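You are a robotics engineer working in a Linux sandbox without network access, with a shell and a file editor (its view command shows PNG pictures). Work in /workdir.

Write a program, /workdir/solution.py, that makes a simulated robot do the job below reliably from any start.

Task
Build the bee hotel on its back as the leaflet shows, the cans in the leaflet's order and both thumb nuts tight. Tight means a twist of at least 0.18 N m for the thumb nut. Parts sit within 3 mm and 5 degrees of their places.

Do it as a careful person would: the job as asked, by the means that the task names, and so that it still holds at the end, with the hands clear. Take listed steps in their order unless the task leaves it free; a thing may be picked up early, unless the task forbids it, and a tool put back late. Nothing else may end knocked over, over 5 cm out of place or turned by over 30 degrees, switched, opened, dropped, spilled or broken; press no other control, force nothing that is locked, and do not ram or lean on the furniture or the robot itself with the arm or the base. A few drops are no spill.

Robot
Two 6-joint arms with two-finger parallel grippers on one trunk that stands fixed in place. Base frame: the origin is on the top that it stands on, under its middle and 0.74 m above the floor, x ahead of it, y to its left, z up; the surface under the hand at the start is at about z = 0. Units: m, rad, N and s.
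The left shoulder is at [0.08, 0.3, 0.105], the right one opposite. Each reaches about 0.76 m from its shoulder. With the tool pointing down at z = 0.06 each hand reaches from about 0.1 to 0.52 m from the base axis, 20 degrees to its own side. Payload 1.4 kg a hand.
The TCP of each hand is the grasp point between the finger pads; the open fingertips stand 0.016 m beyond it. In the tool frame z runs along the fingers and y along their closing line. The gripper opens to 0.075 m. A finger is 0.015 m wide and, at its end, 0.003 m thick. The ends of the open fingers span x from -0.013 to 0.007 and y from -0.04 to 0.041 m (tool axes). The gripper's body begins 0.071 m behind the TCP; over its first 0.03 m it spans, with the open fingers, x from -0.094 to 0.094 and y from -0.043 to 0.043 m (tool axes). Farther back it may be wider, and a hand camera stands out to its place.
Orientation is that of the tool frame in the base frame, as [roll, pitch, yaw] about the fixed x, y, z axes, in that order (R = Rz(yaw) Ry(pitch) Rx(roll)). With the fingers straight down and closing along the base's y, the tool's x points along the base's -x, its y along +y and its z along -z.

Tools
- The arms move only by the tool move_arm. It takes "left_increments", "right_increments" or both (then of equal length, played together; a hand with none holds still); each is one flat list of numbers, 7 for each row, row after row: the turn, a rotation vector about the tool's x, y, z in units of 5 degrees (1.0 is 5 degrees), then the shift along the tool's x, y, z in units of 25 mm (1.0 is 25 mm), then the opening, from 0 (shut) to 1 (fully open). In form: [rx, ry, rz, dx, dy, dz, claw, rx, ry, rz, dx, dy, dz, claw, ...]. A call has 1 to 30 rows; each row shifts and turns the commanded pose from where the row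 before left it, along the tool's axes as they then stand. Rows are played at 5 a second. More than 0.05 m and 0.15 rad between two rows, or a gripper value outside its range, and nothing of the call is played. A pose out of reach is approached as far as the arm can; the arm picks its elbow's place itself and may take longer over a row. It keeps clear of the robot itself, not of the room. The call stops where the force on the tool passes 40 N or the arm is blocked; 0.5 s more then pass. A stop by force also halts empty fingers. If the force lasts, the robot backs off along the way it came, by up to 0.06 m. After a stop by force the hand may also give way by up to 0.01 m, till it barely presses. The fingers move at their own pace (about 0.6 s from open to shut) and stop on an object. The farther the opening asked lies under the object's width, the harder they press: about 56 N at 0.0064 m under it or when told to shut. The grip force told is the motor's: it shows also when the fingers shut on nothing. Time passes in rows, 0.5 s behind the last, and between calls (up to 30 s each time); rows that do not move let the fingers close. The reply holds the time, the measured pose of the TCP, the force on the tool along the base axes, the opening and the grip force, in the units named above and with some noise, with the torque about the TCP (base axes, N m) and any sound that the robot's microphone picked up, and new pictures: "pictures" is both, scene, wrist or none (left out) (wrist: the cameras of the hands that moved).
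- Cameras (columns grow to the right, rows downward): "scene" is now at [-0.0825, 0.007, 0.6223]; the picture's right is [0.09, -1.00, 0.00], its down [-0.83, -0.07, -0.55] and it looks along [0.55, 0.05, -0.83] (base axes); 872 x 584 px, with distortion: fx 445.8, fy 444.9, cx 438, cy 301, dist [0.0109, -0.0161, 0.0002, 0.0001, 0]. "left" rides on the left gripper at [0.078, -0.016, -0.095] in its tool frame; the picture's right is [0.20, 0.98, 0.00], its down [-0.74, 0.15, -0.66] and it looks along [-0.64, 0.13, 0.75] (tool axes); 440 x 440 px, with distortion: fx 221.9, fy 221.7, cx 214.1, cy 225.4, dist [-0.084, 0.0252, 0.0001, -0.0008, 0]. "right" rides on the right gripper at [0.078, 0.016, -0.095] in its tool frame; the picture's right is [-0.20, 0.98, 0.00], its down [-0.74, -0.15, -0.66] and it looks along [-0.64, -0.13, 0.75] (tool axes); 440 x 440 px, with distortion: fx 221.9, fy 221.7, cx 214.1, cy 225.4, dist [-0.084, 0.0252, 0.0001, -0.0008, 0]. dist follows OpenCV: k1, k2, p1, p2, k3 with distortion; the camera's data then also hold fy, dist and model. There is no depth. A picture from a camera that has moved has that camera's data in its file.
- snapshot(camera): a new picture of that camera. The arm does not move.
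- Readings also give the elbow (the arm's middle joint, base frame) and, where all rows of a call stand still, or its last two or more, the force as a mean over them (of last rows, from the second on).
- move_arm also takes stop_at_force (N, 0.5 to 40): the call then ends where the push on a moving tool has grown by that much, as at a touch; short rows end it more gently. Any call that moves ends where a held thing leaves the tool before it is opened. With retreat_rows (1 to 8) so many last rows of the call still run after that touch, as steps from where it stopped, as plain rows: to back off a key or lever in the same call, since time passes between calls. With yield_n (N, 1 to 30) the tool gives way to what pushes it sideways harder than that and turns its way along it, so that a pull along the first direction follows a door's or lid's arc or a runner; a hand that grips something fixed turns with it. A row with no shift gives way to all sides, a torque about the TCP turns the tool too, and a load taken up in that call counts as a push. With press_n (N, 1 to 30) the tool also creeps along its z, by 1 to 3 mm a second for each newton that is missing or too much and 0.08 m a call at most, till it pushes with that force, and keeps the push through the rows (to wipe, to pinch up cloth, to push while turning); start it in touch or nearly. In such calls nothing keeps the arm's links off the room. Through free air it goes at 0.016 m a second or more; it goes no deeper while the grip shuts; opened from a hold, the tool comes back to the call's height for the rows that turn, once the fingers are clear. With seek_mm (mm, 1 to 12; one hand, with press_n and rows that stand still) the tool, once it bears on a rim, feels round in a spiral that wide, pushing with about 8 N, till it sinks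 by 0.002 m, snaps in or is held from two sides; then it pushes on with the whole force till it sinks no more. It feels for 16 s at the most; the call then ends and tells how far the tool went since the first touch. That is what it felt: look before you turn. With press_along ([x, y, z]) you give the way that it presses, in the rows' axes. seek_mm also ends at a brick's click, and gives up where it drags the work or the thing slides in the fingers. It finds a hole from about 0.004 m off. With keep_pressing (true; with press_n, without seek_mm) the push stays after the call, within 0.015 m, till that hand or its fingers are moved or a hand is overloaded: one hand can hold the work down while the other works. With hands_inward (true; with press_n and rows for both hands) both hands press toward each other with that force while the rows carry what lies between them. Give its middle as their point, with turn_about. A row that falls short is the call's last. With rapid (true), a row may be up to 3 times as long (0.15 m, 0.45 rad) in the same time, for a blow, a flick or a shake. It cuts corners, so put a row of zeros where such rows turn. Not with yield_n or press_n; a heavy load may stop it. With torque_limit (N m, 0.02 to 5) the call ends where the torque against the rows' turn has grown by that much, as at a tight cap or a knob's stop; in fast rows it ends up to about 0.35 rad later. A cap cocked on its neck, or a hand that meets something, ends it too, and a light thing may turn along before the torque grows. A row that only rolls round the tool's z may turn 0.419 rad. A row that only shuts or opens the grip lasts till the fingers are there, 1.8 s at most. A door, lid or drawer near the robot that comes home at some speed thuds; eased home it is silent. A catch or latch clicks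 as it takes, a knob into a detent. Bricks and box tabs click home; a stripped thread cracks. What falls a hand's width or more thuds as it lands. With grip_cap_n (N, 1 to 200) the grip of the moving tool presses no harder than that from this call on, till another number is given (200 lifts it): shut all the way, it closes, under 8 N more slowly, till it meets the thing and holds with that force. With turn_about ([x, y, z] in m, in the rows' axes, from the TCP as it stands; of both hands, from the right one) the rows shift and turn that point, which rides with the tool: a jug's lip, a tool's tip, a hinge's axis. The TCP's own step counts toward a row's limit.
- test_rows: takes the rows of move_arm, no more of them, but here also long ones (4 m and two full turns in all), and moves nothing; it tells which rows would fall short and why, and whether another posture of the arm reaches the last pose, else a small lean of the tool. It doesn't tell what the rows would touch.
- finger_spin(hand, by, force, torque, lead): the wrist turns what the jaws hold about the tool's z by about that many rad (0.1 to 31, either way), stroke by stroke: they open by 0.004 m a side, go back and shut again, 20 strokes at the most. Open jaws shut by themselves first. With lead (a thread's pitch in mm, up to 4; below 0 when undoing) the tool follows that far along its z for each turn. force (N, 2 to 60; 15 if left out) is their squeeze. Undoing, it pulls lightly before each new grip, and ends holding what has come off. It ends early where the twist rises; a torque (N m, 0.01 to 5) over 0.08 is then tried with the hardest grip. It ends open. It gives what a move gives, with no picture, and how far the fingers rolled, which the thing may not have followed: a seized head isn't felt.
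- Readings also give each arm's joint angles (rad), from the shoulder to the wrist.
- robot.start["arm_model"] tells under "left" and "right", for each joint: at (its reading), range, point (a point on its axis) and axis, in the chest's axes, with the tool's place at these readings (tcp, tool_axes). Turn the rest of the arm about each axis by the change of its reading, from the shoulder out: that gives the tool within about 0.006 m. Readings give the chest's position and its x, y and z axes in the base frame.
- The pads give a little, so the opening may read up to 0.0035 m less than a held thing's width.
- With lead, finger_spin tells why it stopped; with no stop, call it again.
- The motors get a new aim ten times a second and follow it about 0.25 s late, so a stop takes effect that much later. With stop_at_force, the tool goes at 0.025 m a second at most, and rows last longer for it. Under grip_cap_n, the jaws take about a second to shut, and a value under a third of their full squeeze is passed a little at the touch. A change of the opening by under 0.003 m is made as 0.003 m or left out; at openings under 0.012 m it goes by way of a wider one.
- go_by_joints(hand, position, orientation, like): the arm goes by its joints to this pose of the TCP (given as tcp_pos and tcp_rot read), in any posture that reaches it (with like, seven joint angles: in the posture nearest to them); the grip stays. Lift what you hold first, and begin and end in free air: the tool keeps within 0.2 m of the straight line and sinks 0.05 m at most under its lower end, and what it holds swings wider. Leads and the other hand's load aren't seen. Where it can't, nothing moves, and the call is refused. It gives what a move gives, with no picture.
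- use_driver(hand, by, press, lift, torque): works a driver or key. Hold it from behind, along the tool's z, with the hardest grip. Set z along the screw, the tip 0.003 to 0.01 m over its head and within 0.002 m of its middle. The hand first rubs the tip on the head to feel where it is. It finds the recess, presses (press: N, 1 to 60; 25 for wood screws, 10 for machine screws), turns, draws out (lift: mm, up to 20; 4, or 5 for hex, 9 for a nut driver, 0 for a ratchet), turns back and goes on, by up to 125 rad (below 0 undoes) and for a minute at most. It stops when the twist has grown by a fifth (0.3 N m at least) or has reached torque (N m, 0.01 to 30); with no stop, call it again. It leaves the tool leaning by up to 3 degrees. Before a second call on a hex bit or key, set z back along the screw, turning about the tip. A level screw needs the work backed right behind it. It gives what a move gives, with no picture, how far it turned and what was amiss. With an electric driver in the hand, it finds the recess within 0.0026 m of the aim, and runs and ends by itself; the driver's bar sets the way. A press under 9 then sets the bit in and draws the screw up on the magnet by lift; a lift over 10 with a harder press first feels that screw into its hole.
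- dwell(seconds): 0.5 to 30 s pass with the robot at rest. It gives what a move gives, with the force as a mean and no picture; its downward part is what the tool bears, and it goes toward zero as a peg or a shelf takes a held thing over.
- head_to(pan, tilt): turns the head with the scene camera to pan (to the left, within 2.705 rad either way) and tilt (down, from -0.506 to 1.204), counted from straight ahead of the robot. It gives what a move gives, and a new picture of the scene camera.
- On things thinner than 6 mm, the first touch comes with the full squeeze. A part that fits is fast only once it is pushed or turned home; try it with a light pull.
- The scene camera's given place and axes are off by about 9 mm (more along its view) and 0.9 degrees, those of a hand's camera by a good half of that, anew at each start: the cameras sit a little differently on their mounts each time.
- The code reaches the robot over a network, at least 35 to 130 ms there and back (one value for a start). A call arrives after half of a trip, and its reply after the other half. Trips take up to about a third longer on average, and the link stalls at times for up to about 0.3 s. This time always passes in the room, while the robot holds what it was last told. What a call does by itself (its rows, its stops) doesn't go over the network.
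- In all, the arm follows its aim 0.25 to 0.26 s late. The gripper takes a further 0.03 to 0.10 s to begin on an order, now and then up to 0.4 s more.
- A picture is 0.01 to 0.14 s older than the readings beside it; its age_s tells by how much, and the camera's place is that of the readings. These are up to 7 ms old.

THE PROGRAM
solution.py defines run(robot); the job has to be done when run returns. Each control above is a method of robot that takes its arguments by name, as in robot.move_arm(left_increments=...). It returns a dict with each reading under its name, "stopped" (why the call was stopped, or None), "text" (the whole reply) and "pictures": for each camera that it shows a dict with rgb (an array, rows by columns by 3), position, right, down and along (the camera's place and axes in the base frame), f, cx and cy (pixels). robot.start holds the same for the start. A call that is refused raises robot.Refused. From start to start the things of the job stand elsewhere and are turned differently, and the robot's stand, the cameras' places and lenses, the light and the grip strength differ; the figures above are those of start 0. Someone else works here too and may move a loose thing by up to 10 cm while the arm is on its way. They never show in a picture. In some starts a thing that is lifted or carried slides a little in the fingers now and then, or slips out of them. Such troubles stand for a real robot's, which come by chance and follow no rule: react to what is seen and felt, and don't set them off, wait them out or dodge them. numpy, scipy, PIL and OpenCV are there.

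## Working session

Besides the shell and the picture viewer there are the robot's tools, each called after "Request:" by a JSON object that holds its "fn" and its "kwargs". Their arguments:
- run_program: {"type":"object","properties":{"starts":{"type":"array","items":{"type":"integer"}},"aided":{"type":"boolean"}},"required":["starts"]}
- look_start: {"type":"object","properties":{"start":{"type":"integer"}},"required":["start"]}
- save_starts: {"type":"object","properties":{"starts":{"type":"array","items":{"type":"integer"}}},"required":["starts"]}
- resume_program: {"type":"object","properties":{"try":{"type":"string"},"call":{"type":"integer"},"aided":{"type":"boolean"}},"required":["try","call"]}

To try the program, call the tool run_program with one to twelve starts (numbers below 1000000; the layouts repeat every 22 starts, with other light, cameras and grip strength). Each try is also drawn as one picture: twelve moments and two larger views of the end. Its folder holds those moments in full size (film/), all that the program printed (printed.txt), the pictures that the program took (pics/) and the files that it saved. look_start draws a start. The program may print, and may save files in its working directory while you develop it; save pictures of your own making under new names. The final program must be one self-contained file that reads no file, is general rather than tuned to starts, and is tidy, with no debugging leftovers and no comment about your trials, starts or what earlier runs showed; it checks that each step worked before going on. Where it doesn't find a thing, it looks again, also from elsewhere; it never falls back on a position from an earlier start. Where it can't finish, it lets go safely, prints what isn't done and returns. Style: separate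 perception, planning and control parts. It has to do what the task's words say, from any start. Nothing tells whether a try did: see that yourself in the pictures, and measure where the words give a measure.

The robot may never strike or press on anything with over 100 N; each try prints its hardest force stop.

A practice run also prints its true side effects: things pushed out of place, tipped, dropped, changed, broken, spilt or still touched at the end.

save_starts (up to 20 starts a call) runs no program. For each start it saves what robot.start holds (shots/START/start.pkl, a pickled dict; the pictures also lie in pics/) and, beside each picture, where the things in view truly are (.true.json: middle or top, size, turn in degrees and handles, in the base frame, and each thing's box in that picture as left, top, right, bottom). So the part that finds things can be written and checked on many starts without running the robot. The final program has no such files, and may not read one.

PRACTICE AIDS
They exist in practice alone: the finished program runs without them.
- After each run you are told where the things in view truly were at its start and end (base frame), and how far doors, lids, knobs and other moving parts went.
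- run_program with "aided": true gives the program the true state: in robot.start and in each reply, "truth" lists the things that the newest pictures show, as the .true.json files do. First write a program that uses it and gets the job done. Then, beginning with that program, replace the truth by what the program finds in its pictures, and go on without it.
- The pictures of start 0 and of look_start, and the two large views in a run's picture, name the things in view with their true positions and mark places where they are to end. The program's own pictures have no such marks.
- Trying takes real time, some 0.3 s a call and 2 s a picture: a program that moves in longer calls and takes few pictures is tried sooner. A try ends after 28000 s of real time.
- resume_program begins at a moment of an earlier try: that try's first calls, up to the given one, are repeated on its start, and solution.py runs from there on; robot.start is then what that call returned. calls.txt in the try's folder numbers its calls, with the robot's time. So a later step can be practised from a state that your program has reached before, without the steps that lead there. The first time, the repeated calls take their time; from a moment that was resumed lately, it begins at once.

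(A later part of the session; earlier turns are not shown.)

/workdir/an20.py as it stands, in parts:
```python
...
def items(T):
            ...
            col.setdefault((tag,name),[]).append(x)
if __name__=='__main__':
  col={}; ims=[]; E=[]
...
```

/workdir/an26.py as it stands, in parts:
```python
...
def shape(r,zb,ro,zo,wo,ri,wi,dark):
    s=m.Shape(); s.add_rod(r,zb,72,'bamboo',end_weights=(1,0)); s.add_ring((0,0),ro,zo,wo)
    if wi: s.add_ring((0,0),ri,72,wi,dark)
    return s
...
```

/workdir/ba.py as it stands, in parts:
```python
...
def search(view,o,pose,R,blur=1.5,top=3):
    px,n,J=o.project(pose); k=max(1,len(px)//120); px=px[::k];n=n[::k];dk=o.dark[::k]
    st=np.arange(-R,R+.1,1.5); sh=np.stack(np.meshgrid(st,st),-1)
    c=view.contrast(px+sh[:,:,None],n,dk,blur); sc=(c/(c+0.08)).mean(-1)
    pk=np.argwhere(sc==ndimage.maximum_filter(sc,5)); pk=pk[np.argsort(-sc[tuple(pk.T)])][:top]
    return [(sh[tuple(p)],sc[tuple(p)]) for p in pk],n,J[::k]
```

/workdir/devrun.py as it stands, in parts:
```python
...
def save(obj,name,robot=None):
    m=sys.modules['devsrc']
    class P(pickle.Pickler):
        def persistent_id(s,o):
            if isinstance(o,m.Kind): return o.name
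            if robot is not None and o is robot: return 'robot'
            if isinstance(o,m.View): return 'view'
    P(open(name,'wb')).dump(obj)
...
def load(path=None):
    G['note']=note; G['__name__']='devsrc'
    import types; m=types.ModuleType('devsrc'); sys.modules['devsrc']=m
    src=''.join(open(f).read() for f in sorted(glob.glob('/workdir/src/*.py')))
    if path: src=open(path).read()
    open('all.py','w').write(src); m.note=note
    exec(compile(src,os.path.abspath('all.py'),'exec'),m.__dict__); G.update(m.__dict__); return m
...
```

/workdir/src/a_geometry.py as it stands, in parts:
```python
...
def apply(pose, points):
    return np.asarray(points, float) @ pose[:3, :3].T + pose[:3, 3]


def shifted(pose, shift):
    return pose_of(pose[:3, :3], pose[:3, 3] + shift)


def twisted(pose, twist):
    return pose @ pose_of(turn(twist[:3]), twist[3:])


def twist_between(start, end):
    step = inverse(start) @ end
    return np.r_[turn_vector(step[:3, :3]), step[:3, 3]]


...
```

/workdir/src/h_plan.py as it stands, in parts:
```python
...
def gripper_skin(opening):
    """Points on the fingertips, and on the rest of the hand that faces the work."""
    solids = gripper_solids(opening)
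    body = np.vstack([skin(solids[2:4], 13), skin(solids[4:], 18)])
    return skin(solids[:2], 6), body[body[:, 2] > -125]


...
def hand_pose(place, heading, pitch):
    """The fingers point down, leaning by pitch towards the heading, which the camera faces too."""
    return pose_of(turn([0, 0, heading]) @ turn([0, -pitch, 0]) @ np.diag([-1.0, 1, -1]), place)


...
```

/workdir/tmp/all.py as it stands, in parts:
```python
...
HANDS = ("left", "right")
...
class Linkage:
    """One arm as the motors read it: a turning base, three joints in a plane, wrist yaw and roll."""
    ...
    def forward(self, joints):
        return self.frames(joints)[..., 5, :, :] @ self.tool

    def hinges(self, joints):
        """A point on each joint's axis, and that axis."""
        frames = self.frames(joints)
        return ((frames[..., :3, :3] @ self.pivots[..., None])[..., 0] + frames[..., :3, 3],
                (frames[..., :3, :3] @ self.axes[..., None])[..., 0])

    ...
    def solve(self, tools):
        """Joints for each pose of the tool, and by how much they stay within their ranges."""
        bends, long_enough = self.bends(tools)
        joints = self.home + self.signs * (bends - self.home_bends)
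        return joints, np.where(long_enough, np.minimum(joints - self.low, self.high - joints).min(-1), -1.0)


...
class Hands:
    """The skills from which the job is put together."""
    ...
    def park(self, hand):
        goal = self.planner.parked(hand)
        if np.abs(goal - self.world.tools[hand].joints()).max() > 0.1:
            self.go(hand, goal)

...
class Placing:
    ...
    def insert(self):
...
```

View /workdir/tmp/b.png

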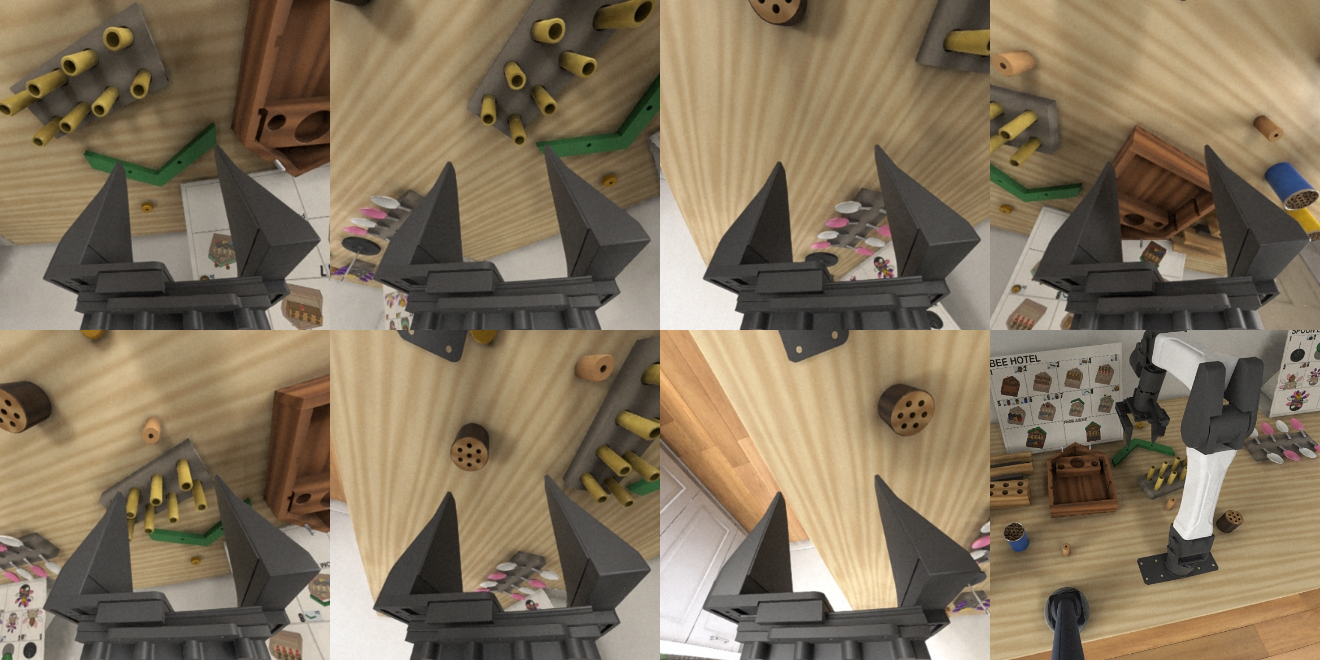

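```bash
cd /workdir; cat > an39.py <<'E'
import json,numpy as np
for n,(u,v) in ((69,(93*440/330,2)),(72,(152*440/330,4))):
    j=json.load(open('runs/026_start21/pics/%03d_right.json'%n)); j=j.get('camera',j) if isinstance(j.get('camera'),dict) else j
    x,y=(u-j['cx'])/j['f'],(v-j['cy'])/j['f']; r2=x*x+y*y; k=1/(1-.084*r2*1.1+.025*r2*r2*1.2); x*=k;y*=k
    d=np.array(j['along'])+x*np.array(j['right'])+y*np.array(j['down']); p=np.array(j['position']); print((p+d*(0.01-p[2])/d[2])*1000)
E
python3 an39.py
cat > solution.py <<'E'
import sys; sys.path.insert(0,'/workdir')
import devrun, traceback, pickle, time
import numpy as np
def run(robot):
    m=devrun.load(); D=m.DEG
    rng=np.random.default_rng(5)
    out=[]; t0=time.time()
    L={h:m.Linkage(robot.start,h) for h in m.HANDS}
    print(L['left'].low,L['left'].high)
    H=m.Hands(robot)
    for h in m.HANDS: H.park(h)
    n=0
    while n<2600 and time.time()-t0<520:
        h=m.HANDS[n%2]; lk=L[h]; s=1 if h=='left' else -1
        c=[(60,300*s),(60,300*s),(60,-300*s),(0,0)][rng.integers(4)]; a=rng.uniform(-1.75,1.75); r=rng.uniform(70,170)
        P=np.array((c[0]+r*np.cos(a),c[1]+r*np.sin(a),rng.choice([20,20,45,70])))
        T=m.hand_pose(P,rng.uniform(-np.pi,np.pi),rng.uniform(-45,58)*D)
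        q,sp=lk.solve(T)
        if sp<0.03 or m.apply(T,m.gripper_skin(38)[1])[:,2].min()<3: continue
        A=m.shifted(T,np.array([110*np.cos(a)+20,110*np.sin(a),50.])); qa,sa=lk.solve(A)
        if sa<0.03: continue
        cur=H.arms[h].command; q0=lk.solve(cur)[0]
        qs=[q0+(qa-q0)*t for t in np.linspace(0,1,8)[1:]]+[qa+(q-qa)*t for t in np.linspace(0,1,24)[1:]]
        rows=[]
        for qq in qs:
            Pn=lk.forward(qq); st=m.twist_between(cur,Pn); cur=m.twisted(cur,st)
            rows+=[*(st[:3]/(5*D)),*(st[3:]/25),0.5]
        try: r=robot.test_rows(**{h+'_increments':[float(x) for x in rows]})
        except robot.Refused as e: r={'text':'REFUSED '+str(e)}
        n+=1
        out.append((h,np.array(qs),r['text']))
    pickle.dump((out,robot.start['arm_model'],robot.start['chest position']),open('map.pkl','wb')); print(n,time.time()-t0)
E
```

```text
[ 115.29646857 -362.71672336   10.        ]
[ 112.14708704 -359.65309256   10.        ]
```

Request:
{"fn": "run_program", "kwargs": {"starts": [21]}}

```text
start 21: the program ran to its end; ended at 242 s after 2602 calls; force stops 0; side effects: none; picture: runs/027_start21/film.png
truly, at the start (base frame, m): bee hotel frame middle [0.378, -0.104, 0.039], turned -95.0 degrees; divider board middle [0.442, 0.124, 0.031], turned -90.0 degrees; divider board middle [0.494, 0.124, 0.031], turned -90.0 degrees; cane block middle [0.353, 0.139, 0.031], turned -97.0 degrees; bamboo cane middle [0.286, -0.326, 0.042], turned -78.0 degrees; bamboo cane middle [0.327, -0.317, 0.042], turned -78.0 degrees; bamboo cane middle [0.295, -0.369, 0.042], turned -78.0 degrees; bamboo cane middle [0.337, -0.36, 0.042], turned -78.0 degrees; bamboo cane middle [0.305, -0.412, 0.042], turned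 -78.0 degrees; bamboo cane middle [0.346, -0.403, 0.042], turned -78.0 degrees; bamboo cane middle [0.314, -0.455, 0.042], turned -78.0 degrees; bamboo cane middle [0.355, -0.446, 0.042], turned -78.0 degrees; nesting can middle [0.202, 0.1, 0.036], turned -164.0 degrees; nesting can middle [0.264, 0.259, 0.036], turned -7.0 degrees; nesting can middle [0.453, 0.332, 0.036], turned -65.0 degrees; drilled log middle [0.138, -0.476, 0.027], turned -133.0 degrees
truly, at the end (base frame, m): bee hotel frame middle [0.378, -0.104, 0.039], turned -95.0 degrees; divider board middle [0.442, 0.124, 0.031], turned -90.0 degrees; divider board middle [0.494, 0.124, 0.031], turned -90.0 degrees; cane block middle [0.353, 0.139, 0.031], turned -97.0 degrees; bamboo cane middle [0.286, -0.326, 0.042], turned -78.0 degrees; bamboo cane middle [0.327, -0.317, 0.042], turned -78.0 degrees; bamboo cane middle [0.295, -0.369, 0.042], turned -78.0 degrees; bamboo cane middle [0.337, -0.36, 0.042], turned -78.0 degrees; bamboo cane middle [0.305, -0.412, 0.042], turned -78.0 degrees; bamboo cane middle [0.346, -0.403, 0.042], turned -78.0 degrees; bamboo cane middle [0.314, -0.455, 0.042], turned -78.0 degrees; bamboo cane middle [0.355, -0.446, 0.042], turned -78.0 degrees; nesting can middle [0.202, 0.1, 0.036], turned -164.0 degrees; nesting can middle [0.264, 0.259, 0.036], turned -7.0 degrees; nesting can middle [0.453, 0.332, 0.036], turned -65.0 degrees; drilled log middle [0.138, -0.476, 0.027], turned -133.0 degrees
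[-2.58 -1.54  0.03 -1.54  0.03 -2.06] [3.02 2.06 3.05 1.54 3.11 2.06]
2600 358.55495429039
```

```bash
cd /workdir; cat > an40.py <<'E'
import pickle,re,numpy as np,os,collections
from scipy.optimize import least_squares
os.chdir('/workdir/tmp'); import sys; sys.path.insert(0,'/workdir'); import devrun; m=devrun.load()
np.set_printoptions(precision=0,suppress=True,linewidth=200)
OK=[];BAD=[];END=[]
for run in('025_start6','027_start21'):
    out,model,chest=pickle.load(open(f'/workdir/runs/{run}/map.pkl','rb'))
    st={'arm_model':model,'chest position':chest}; L={h:m.Linkage(st,h) for h in m.HANDS}
    def add(S,h,Q):
        if len(Q):
            lk=L[h]; Q=np.array(Q); S+=list(zip(lk.forward(Q),lk.hinges(Q)[0],[1 if h=='left' else -1]*len(Q),Q))
    for h,q,t in out:
        g=re.search(r'short: ((?:row )?[\d, ]+)\(row (\d+): ([^;]*); short by ([\d\.]+) m',t)
        if not g:
            if 'every' in t: add(OK,h,q[[-7,-3,-1]]); add(END,h,q[-1:])
            continue
        k=int(g.group(2))-1
        if k>9:
            add(OK,h,q[[k-3,k-1]])
            if 'body' in g.group(3): add(BAD,h,q[k:k+1])
A,B,E=([np.array([s[i] for s in S]) for i in range(4)] for S in(OK,BAD,END)); print(len(OK),len(BAD),len(END))
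pickle.dump((A,B,E),open('selfd.pkl','wb'))
for nm,S in (('end',E),('ok',A)):
  T=S[0]; tip=T[:,:3,3]+11*T[:,:3,2]; rel=(tip[:,:2]-np.c_[60+0*S[2],300*S[2]]); r=np.hypot(*rel.T); low=np.flatnonzero((tip[:,2]<22))
  for i in low[np.argsort(r[low])][:7]: print(nm,r[i].round(),rel[i]*(1,S[2][i]),tip[i,2].round(),'z',T[i,:3,2]*100*(1,S[2][i],1),'x',T[i,:3,0]*100*(1,S[2][i],1),np.degrees(S[3][i]))
E
python3 an40.py
```

```text
7297 1730 1271
end 71.0 [ 64. -29.] 10.0 z [-34.  -7. -94.] x [-92. -19.  34.] [  3. -10. 146.  64.  85.  14.]
end 84.0 [83. 14.] 12.0 z [-27. -58. -76.] x [-32. -69.  64.] [-46.  13. 137.  68.  78.  15.]
end 85.0 [ 66. -52.] 11.0 z [-52. -12. -85.] x [-83. -18.  53.] [  7.   6. 140.  66.  80.  17.]
end 86.0 [ 79. -34.] 9.0 z [-22.  -9. -97.] x [-89. -38.  24.] [  0. -15. 147.  62.  85.  23.]
end 87.0 [87. -6.] 11.0 z [-33. -39. -86.] x [-55. -66.  51.] [-29.   4. 141.  65.  79.  19.]
end 89.0 [ 86. -24.] 11.0 z [-43. -28. -86.] x [-71. -47.  52.] [-14.   5. 139.  65.  80.  17.]
end 90.0 [ 86. -23.] 11.0 z [-47. -29. -83.] x [-71. -43.  55.] [-13.   9. 137.  66.  80.  15.]
ok 71.0 [ 64. -29.] 10.0 z [-34.  -7. -94.] x [-92. -19.  34.] [  3. -10. 146.  64.  85.  14.]
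ok 80.0 [ 78. -15.] 12.0 z [-15.  -9. -98.] x [-85. -49.  17.] [ -9. -21. 148.  63.  86.  21.]
ok 82.0 [ 76. -32.] 15.0 z [-34.  -7. -94.] x [-92. -19.  34.] [  3.  -8. 143.  65.  85.  14.]
ok 84.0 [83. 14.] 12.0 z [-27. -58. -76.] x [-32. -69.  64.] [-46.  13. 137.  68.  78.  15.]
ok 85.0 [ 66. -52.] 11.0 z [-52. -12. -85.] x [-83. -18.  53.] [  7.   6. 140.  66.  80.  17.]
ok 86.0 [ 79. -34.] 9.0 z [-22.  -9. -97.] x [-89. -38.  24.] [  0. -15. 147.  62.  85.  23.]
ok 87.0 [87. -6.] 11.0 z [-33. -39. -86.] x [-55. -66.  51.] [-29.   4. 141.  65.  79.  19.]
```

```bash
cd /workdir; cat > an41.py <<'E'
import pickle,numpy as np,os,collections
from scipy.optimize import least_squares
os.chdir('/workdir/tmp'); import sys; sys.path.insert(0,'/workdir'); import devrun; m=devrun.load()
np.set_printoptions(precision=0,suppress=True,linewidth=200)
A,B,E=pickle.load(open('selfd.pkl','rb')); seg=m.distance_to_segment
def cloud(x):
    return np.array([(x[0],s*x[1],x[2]) for s in(1,-1)]+[(x[3],s*x[4],x[5]) for s in(1,0,-1)]+[(x[6],s*x[7],x[8]) for s in(1,0,-1)]+[(x[26],s*x[27],x[28]) for s in (1,-1)]+[(x[29],0,x[30])]+[(x[9],x[10],x[11])])
def gap(x,D,detail=False):
    T,piv,h,_=D; C=np.repeat(cloud(x)[None],len(T),0); C[:,-1,1]*=h
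    P=C@T[:,:3,:3].transpose(0,2,1)+T[:,None,:3,3]
    g=[seg(P,piv[:,None,1],piv[:,None,2])-x[12]]
    Q=P.copy(); Q[...,1]=np.abs(Q[...,1])-300
    g.append(seg(Q,np.array([x[13],0,0]),np.array([x[13],0,x[14]]))-x[15])
    g.append(seg(Q,np.array([x[16],-x[17],x[18]]),np.array([x[16],x[17],x[18]]))-x[19])
    g.append(seg(P,np.array([x[20],0,0]),np.array([x[21],0,500]))-x[22])
    g.append(np.linalg.norm(P-(x[23],0,x[24]),axis=-1)-x[25])
    g=np.array(g)
    return g if detail else g.min((0,2))
if __name__=='__main__':
  best=None; rng=np.random.default_rng(0)
  x0=np.array([0,22,12, -78,48,-64, -5,44,-55, 60,-20,-110, 60, 60,110,62, 60,80,-10,55, 0,-60,45, 0,0,85., -30,30,-20,-44,-170])
  def res(x): return np.r_[np.maximum(0,-gap(x,A))*.8,gap(x,B)+2.5,(x-x0)*.05]
  for t in range(7):
    s=least_squares(res,(x0 if t<4 else best.x)+rng.normal(size=len(x0))*10*(t>0),loss='soft_l1',f_scale=3,max_nfev=40); print(round(s.cost),end=' ')
    if best is None or s.cost<best.cost: best=s
  x=best.x; np.save('selfx.npy',x)
  print(cloud(x).tolist().__repr__()[:0],x[:12].reshape(4,3).round().tolist(),x[26:],x[12:26]); print('ok',np.percentile(gap(x,A),[0,.1,.5,1,3]),'bad',np.percentile(gap(x,B),[0,10,50,90,97,99,100]))
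  g=gap(x,B,True); print(sorted(collections.Counter(tuple(map(int,np.unravel_index(g[:,i].argmin(),g[:,i].shape))) for i in range(g.shape[1])).items(),key=lambda k:-k[1])[:16])
E
timeout 570 python3 an41.py
```

```text
9570 9534 9513 9569 9471 9554 9491  [[-5.0, 31.0, -7.0], [-79.0, 50.0, -70.0], [-5.0, 50.0, -60.0], [80.0, -18.0, -118.0]] [ -43.   45.  -48.  -22. -206.] [  63.   61.  139.   60.   65.   80.   41.   51.   44. -172.   39.    0.   29.   71.]
ok [-14.  -9.  -6.  -4.  -2.] bad [-18.  -7.  -2.   3.   6.   9.  27.]
[((0, 11), 310), ((2, 1), 212), ((2, 0), 204), ((0, 5), 169), ((0, 7), 145), ((3, 11), 58), ((3, 2), 40), ((0, 9), 40), ((0, 2), 39), ((1, 11), 36), ((0, 4), 34), ((2, 8), 32), ((3, 4), 31), ((2, 4), 30), ((0, 8), 29), ((4, 1), 26)]
```

```bash
cd /workdir; python3 lg.py 026_start12 286 293 "see \w+ cane|mv " | cut -c1-110 | grep -v "settle\|loose"; python3 lg.py 026_start12 315 321 "see \w+ cane|mv " | cut -c1-110| grep -v "settle\|loose"; grep -a "pick log\|adopt log\|held.*\|place log" runs/026_start4/log.txt | awk '$1>545 && $1<590' | cut -c1-90; grep -a "pick roof" runs/024_start11/log.txt | head -1;  python3 lg.py 026_start17 677 700 "see \w+ frame" | cut -c1-110 | grep -v "settle\|width\|call"
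```

```text
286 mv l d [-131.2 -35.47 67.94 -1.41 2.92 5.47] err [ 0.02 -0.04 0.05 -0.13 0.15 0.04] bias [-0.01 0.07 0.07 
287 SETBACK the block has moved 
287 place cane (191.1 518.6 113.6 y154.5 l0.8) clear 40.00 
288 mv l d [ 3.75 -4.73 -13. 2.72 0.36 2.97] err [ 0.13 0.14 0.42 -0.22 0.33 0.12] bias [-0.01 0.07 0.07 -0.06
289 see left cane 0.55 s1 n50 [-0.11 -0.02 0.00 | 0.2 -0.1 -0.0] 
290 mv l d [ -1.05 -10.47 -4.88 -1.13 -1.31 -0.59] err [ 0.06 0.27 -0.3 0.19 0.05 0.12] bias [-0.01 0.07 0.07 
293 call move_arm {'left_increments': 5} {'stopped': 'stopped in row 5 (left hand): the held thing left the to
293 mv l d [-2.48 15.69 18.11 -1.83 1.45 -2.16] err [ 0.27 -0.12 0.02 0.11 -0.26 0.39] bias [-0.01 0.07 0.07 -
293 SETBACK the cane has slipped out

315 SETBACK the block has moved 
315 place cane (209.4 556.7 111.9 y154.6 l0.9) clear 40.00 
316 mv l d [ 3.81 2.54 -20.31 0.05 1.35 2.79] err [-0.05 -0.18 0.01 0.24 0.29 0.19] bias [ 0.01 0.05 0.1 -0.01
317 see left cane 0.56 s2 n52 [0.02 0.10 0.00 | -0.1 0.3 0.1] 
318 mv l d [-0.51 -5.99 -8.77 2.77 -0.69 -0.23] err [-0.14 0.26 -0.3 0.24 -0.04 0.08] bias [ 0.01 0.05 0.1 -0.
321 call move_arm {'left_increments': 7} {'stopped': 'stopped in row 7 (left hand): the held thing left the to
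321 mv l d [-3.4 3.62 28.69 -2.26 -0.19 -2.36] err [ 0.07 -0.16 -0.14 0.12 -0.29 0.09] bias [ 0.01 0.05 0.1 -0
321 SETBACK the cane has slipped out
 553  678.3 pick log right [True] (281.4 -357.4 -0.1 y0.0 l0.1) pitch 0.00
 555  679.4 pick log right [True] (281.4 -357.3 -0.1 y0.0 l0.1) pitch 0.00
 560  684.3 held [True] (-1.4 0.8 53.6 y164.9 l178.6)
 560  684.3 place log (170.0 -100.0 0.0 y0.0 l0.0) clear 0.00
 561  686.6   call move_arm {'right_increments': 26} {'stopped': 'stopped in row 6 (right 
 566  693.8   adopt log (282.9 -342.2 0.0 y0.0 l0.0) merit 0.57
 573  707.0 pick log right [True] (282.9 -342.1 0.0 y0.0 l0.0) pitch 0.00
 575  708.0 pick log right [True] (282.9 -342.0 0.1 y0.0 l0.0) pitch 0.00
 580  712.4 held [True] (-0.7 0.3 51.6 y164.8 l179.3)
 580  712.4 place log (170.0 -100.0 0.0 y0.0 l0.0) clear 0.00
 511  574.1 pick roof left [True] (425.9 -96.6 0.3 y-0.2 l0.1) pitch 12.00

677 see scene frame 0.89 s0 n142 [0.01 0.02 -0.01 | 0.1 -0.0 0.0] 
677 plan cork right 4.02 direct 
682 pick cork right [True] (214.4 -242.2 -0.0 y-0.0 l0.0) pitch 18.00 
684 pick cork right [True] (214.3 -242.2 -0.0 y-0.0 l0.0) pitch 18.00 
689 held [True] (-3.5 2.0 50.6 y149.9 l161.6) 
689 place cork (419.8 57.7 25.4 y0.8 l0.1) clear 26.00 
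691 see right frame 0.20 s1 n231 [0.00 -0.03 0.03 | 0.1 -0.4 0.5] 
691 see right frame 0.37 s10 n216 [-0.28 0.26 -0.04 | -9.5 -5.9 -1.8] loose 1 
691 see right frame 0.37 s4 n216 [-0.27 0.22 -0.07 | -9.5 -5.9 -1.7] loose 3 
694 adopt frame (385.4 111.1 0.0 y0.8 l0.0) merit 0.20 
694 SETBACK the frame has moved 
694 place cork (420.2 57.8 26.3 y0.8 l0.0) clear 26.00 
696 see right frame 0.77 s4 n199 [-0.09 0.02 0.10 | -0.4 0.1 -0.6] 
```

```bash
cd /workdir; cat src/e_search.py; sed -n '1,200p' src/b_shape.py | grep -n "def \|class " 
```

```text
# ======================================================================================
# Perception: searching a picture for a thing by its colours
# ======================================================================================

class Search:
    """Looks for things in one view, taken from a known pose, where blockers hide what is behind them."""

    UNSEEN = 0.3    # what a hidden spot counts

    def __init__(self, view, camera, blockers):
        self.view, self.eye, self.to_camera = view, camera[:3, 3], inverse(camera)
        self.depths = np.full(view.rgb.shape[:2], 1e5, np.float32)
        for solid, pose, margin in sorted(blockers, key=lambda blocker: -apply(blocker[1], blocker[0].centre)[2]):
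            corners = apply(pose, solid.corners + unit(solid.corners - solid.centre) * margin)
            if (corners[:, 2] > 5).all():
                outline = cv2.convexHull(view.project(corners).round().astype(np.int32))
                cv2.fillConvexPoly(self.depths, outline, float(corners[:, 2].mean()))

    def visible(self, points):
        """Pixels of points in the base frame, and whether each is in plain sight."""
        seen = apply(self.to_camera, points).astype(np.float32)
        pixels = self.view.project(seen)
        columns, rows = np.moveaxis(np.clip(pixels + 0.5, 0, self.view.size - 1).astype(int), -1, 0)
        return pixels, self.view.shows(seen, pixels) & (self.depths[rows, columns] > seen[..., 2] + 30)

    def table_tint(self):
        """The table's colour in this picture, if enough of it shows."""
        pixels, visible = self.visible(at_height(grid(100, 480, -400, 400, 10), 0))
        pixels = pixels[visible]
        tints = sample(self.view.tints, pixels[sample(self.view.image, pixels).max(-1) < 245])
        return np.median(tints, 0) if len(tints) > 60 else None

    def colour_scores(self, shape, poses, limit=150):
        """For each pose in the base frame: how well the spots have their paints, and the surroundings not."""
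        step = max(1, len(shape.spots) // limit)
        spots, normals, paints = shape.spots[::step], shape.normals[::step], shape.paints[::step]
        rotations = poses[:, :3, :3].transpose(0, 2, 1)
        points = spots @ rotations + poses[:, None, :3, 3]
        weights = np.clip(((normals @ rotations) * unit(self.eye - points)).sum(-1) - 0.15, 0, 0.5)
        pixels, visible = self.visible(points)
        logs, shares = 0, 1e-6
        for paint in set(paints):
            own = paints == paint
            values = np.where(visible[:, own], sample(self.view.likeness(paint), pixels[:, own]), self.UNSEEN)
            weight = weights[:, own].sum(1) + 1e-6
            logs += np.sqrt(weight) * np.log((values * weights[:, own]).sum(1) / weight + 0.03)
            shares += np.sqrt(weight)
        middle, bearings = pixels.mean(1, keepdims=True), circle(1, 8)
        halo = middle + (1.3 * ((pixels - middle) @ bearings.T).max(1) + 3)[..., None] * bearings
        return np.exp(logs / shares) * (1 - 0.6 * sample(self.view.likeness(shape.main_paint()), halo).mean(1))

    def candidates(self, shape, rest, yaws, area, count):
        """The likeliest poses of a shape that lies as rest does, within an area and a range of yaws."""
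        corners = apply(rest, shape.corners())
        radius, height = np.linalg.norm(corners[:, :2], axis=1).max(), corners[:, 2].mean()
        pitch = float(np.clip(radius / 7, 3.5, 14))
        yaw_pitch = 1.8 * pitch / radius if yaws[1] > yaws[0] else 0
        places = grid(*area, pitch)
        pixels, visible = self.visible(places @ np.eye(2, 3) + (*corners[:, :2].mean(0), height))
        density = sample(self.view.likeness(shape.main_paint()), pixels) * visible
        near, wide = (ndimage.uniform_filter(density, max(1, round(size * radius / pitch))) for size in (1, 3.5))
        order = np.argsort((0.7 * wide - near).ravel())[:600 if yaw_pitch else 3000]
        places = places.reshape(-1, 2)[order[near.ravel()[order] > 0.04]]
        trials = np.array([(*place, yaw) for place in places for yaw in np.arange(yaws[0], yaws[1] + 1e-6, yaw_pitch or 1)])
        nudges = np.array(list(itertools.product((-1, 0, 1), (-1, 0, 1), (-1, 0, 1) if yaw_pitch else (0,))))
        best = []
        for level in range(4 if len(trials) else 0):
            scores = np.concatenate([self.colour_scores(shape, level_poses(part) @ rest, 200 if level else 50)
                                     for part in np.array_split(trials, 1 + len(trials) // 2000)])
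            best = []
            for index in np.argsort(-scores)[:400]:
                if len(best) < 2 * count and all(
                        np.linalg.norm(trials[index, :2] - other[:2]) > min(0.8 * radius, 30) or
                        abs(wrap(trials[index, 2] - other[2], max(yaws[1] - yaws[0], 3))) > 0.5 for _, other in best):
                    best.append((scores[index], trials[index]))
            trials = np.vstack([trial + nudges * (pitch, pitch, yaw_pitch) * 0.7 / 1.8 ** level for _, trial in best])
        return [(score, level_poses(trial) @ rest) for score, trial in best[:count]]
3:class Shape:
6:    def __init__(self):
10:    def add_spots(self, points, normals, paint):
16:    def keep_spots(self, keep):
19:    def add_line(self, start, end, weight=1.0):
25:    def add_path(self, corners, z, weight=1.0):
30:    def add_ring(self, centre, radius, z, weight=1.0, dark=0):
36:    def add_hole(self, centre, radius, z, paint="hole"):
41:    def add_slab(self, outline, bottom, top, paint, pitch=20):
54:    def add_walls(self, outline, bottom, top, foot_weight=0.3):
61:    def add_box(self, depth, length, height, paint, foot=0.0, foot_weight=0.3, pitch=20):
66:    def add_rod(self, radius, bottom, top, paint, end_paint=None, centre=(0, 0), end_weights=(0.6, 1.0)):
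78:    def with_contents(self, contents):
92:    def main_paint(self):
96:    def corners(self):
99:    def edges(self, eye):
```

```bash
cd /workdir; ls; wc -l src/*.py; cat build.py; cat ed.py
```

```text
__pycache__
an1.py
an10.py
an11.py
an12.py
an13.py
an14.py
an15.py
an16.py
an17.py
an18.py
an19.py
an2.py
an20.py
an21.py
an22.py
an23.py
an24.py
an25.py
an26.py
an27.py
an28.py
an29.py
an3.py
an30.py
an31.py
an32.py
an33.py
an34.py
an35.py
an36.py
an37.py
an38.py
an39.py
an4.py
an40.py
an41.py
an5.py
an6.py
an7.py
an8.py
an9.py
ba.py
build.py
crop.py
dev.py
devrun.py
ed.py
kin.py
lg.py
models_dev.py
mont.py
mv.py
off.py
offplan.py
ortho.py
pics
plot.py
replay.py
runs
shots
solution.py
src
start0
t1.py
t2.py
tmp
zoom.py
   146 src/a_geometry.py
   113 src/b_shape.py
   247 src/b_things.py
    78 src/c_linkage.py
   225 src/d_view.py
    79 src/e_search.py
   172 src/f_world.py
   308 src/g_scene.py
   344 src/h_plan.py
   139 src/i_control.py
   353 src/j_skills.py
   168 src/k_job.py
  2372 total
"python3 build.py final|dev : writes solution.py"
import sys,glob,re
src=''.join(open(f).read() for f in sorted(glob.glob('/workdir/src/*.py')))
if sys.argv[1]=='final':
    out=''.join(l for l in src.splitlines(True) if not l.rstrip().endswith('#dev'))
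    assert 'note(' not in out
else:
    out='''import sys; sys.path.insert(0,'/workdir')
import devrun, traceback
def run(robot):
    m=devrun.load()
    try: m.run(robot)
    except Exception: print(traceback.format_exc(-3,False)[-700:])
    devrun.finish()
'''
open('/workdir/solution.py','w').write(out); print(len(out.splitlines()),'lines')
def sub(f,a,b,n=1):
    f='/workdir/src/'+f if '/' not in f else f
    s=open(f).read(); assert s.count(a)==n,(f,a[:60],s.count(a)); open(f,'w').write(s.replace(a,b))
def between(f,a,b,new):
    "replace from the start of a up to the start of b (None: the end)"
    f='/workdir/src/'+f if '/' not in f else f
    s=open(f).read(); assert s.count(a)==1,(f,a,s.count(a)); i=s.index(a); j=len(s) if b is None else s.index(b,i+1); open(f,'w').write(s[:i]+new+s[j:])
```

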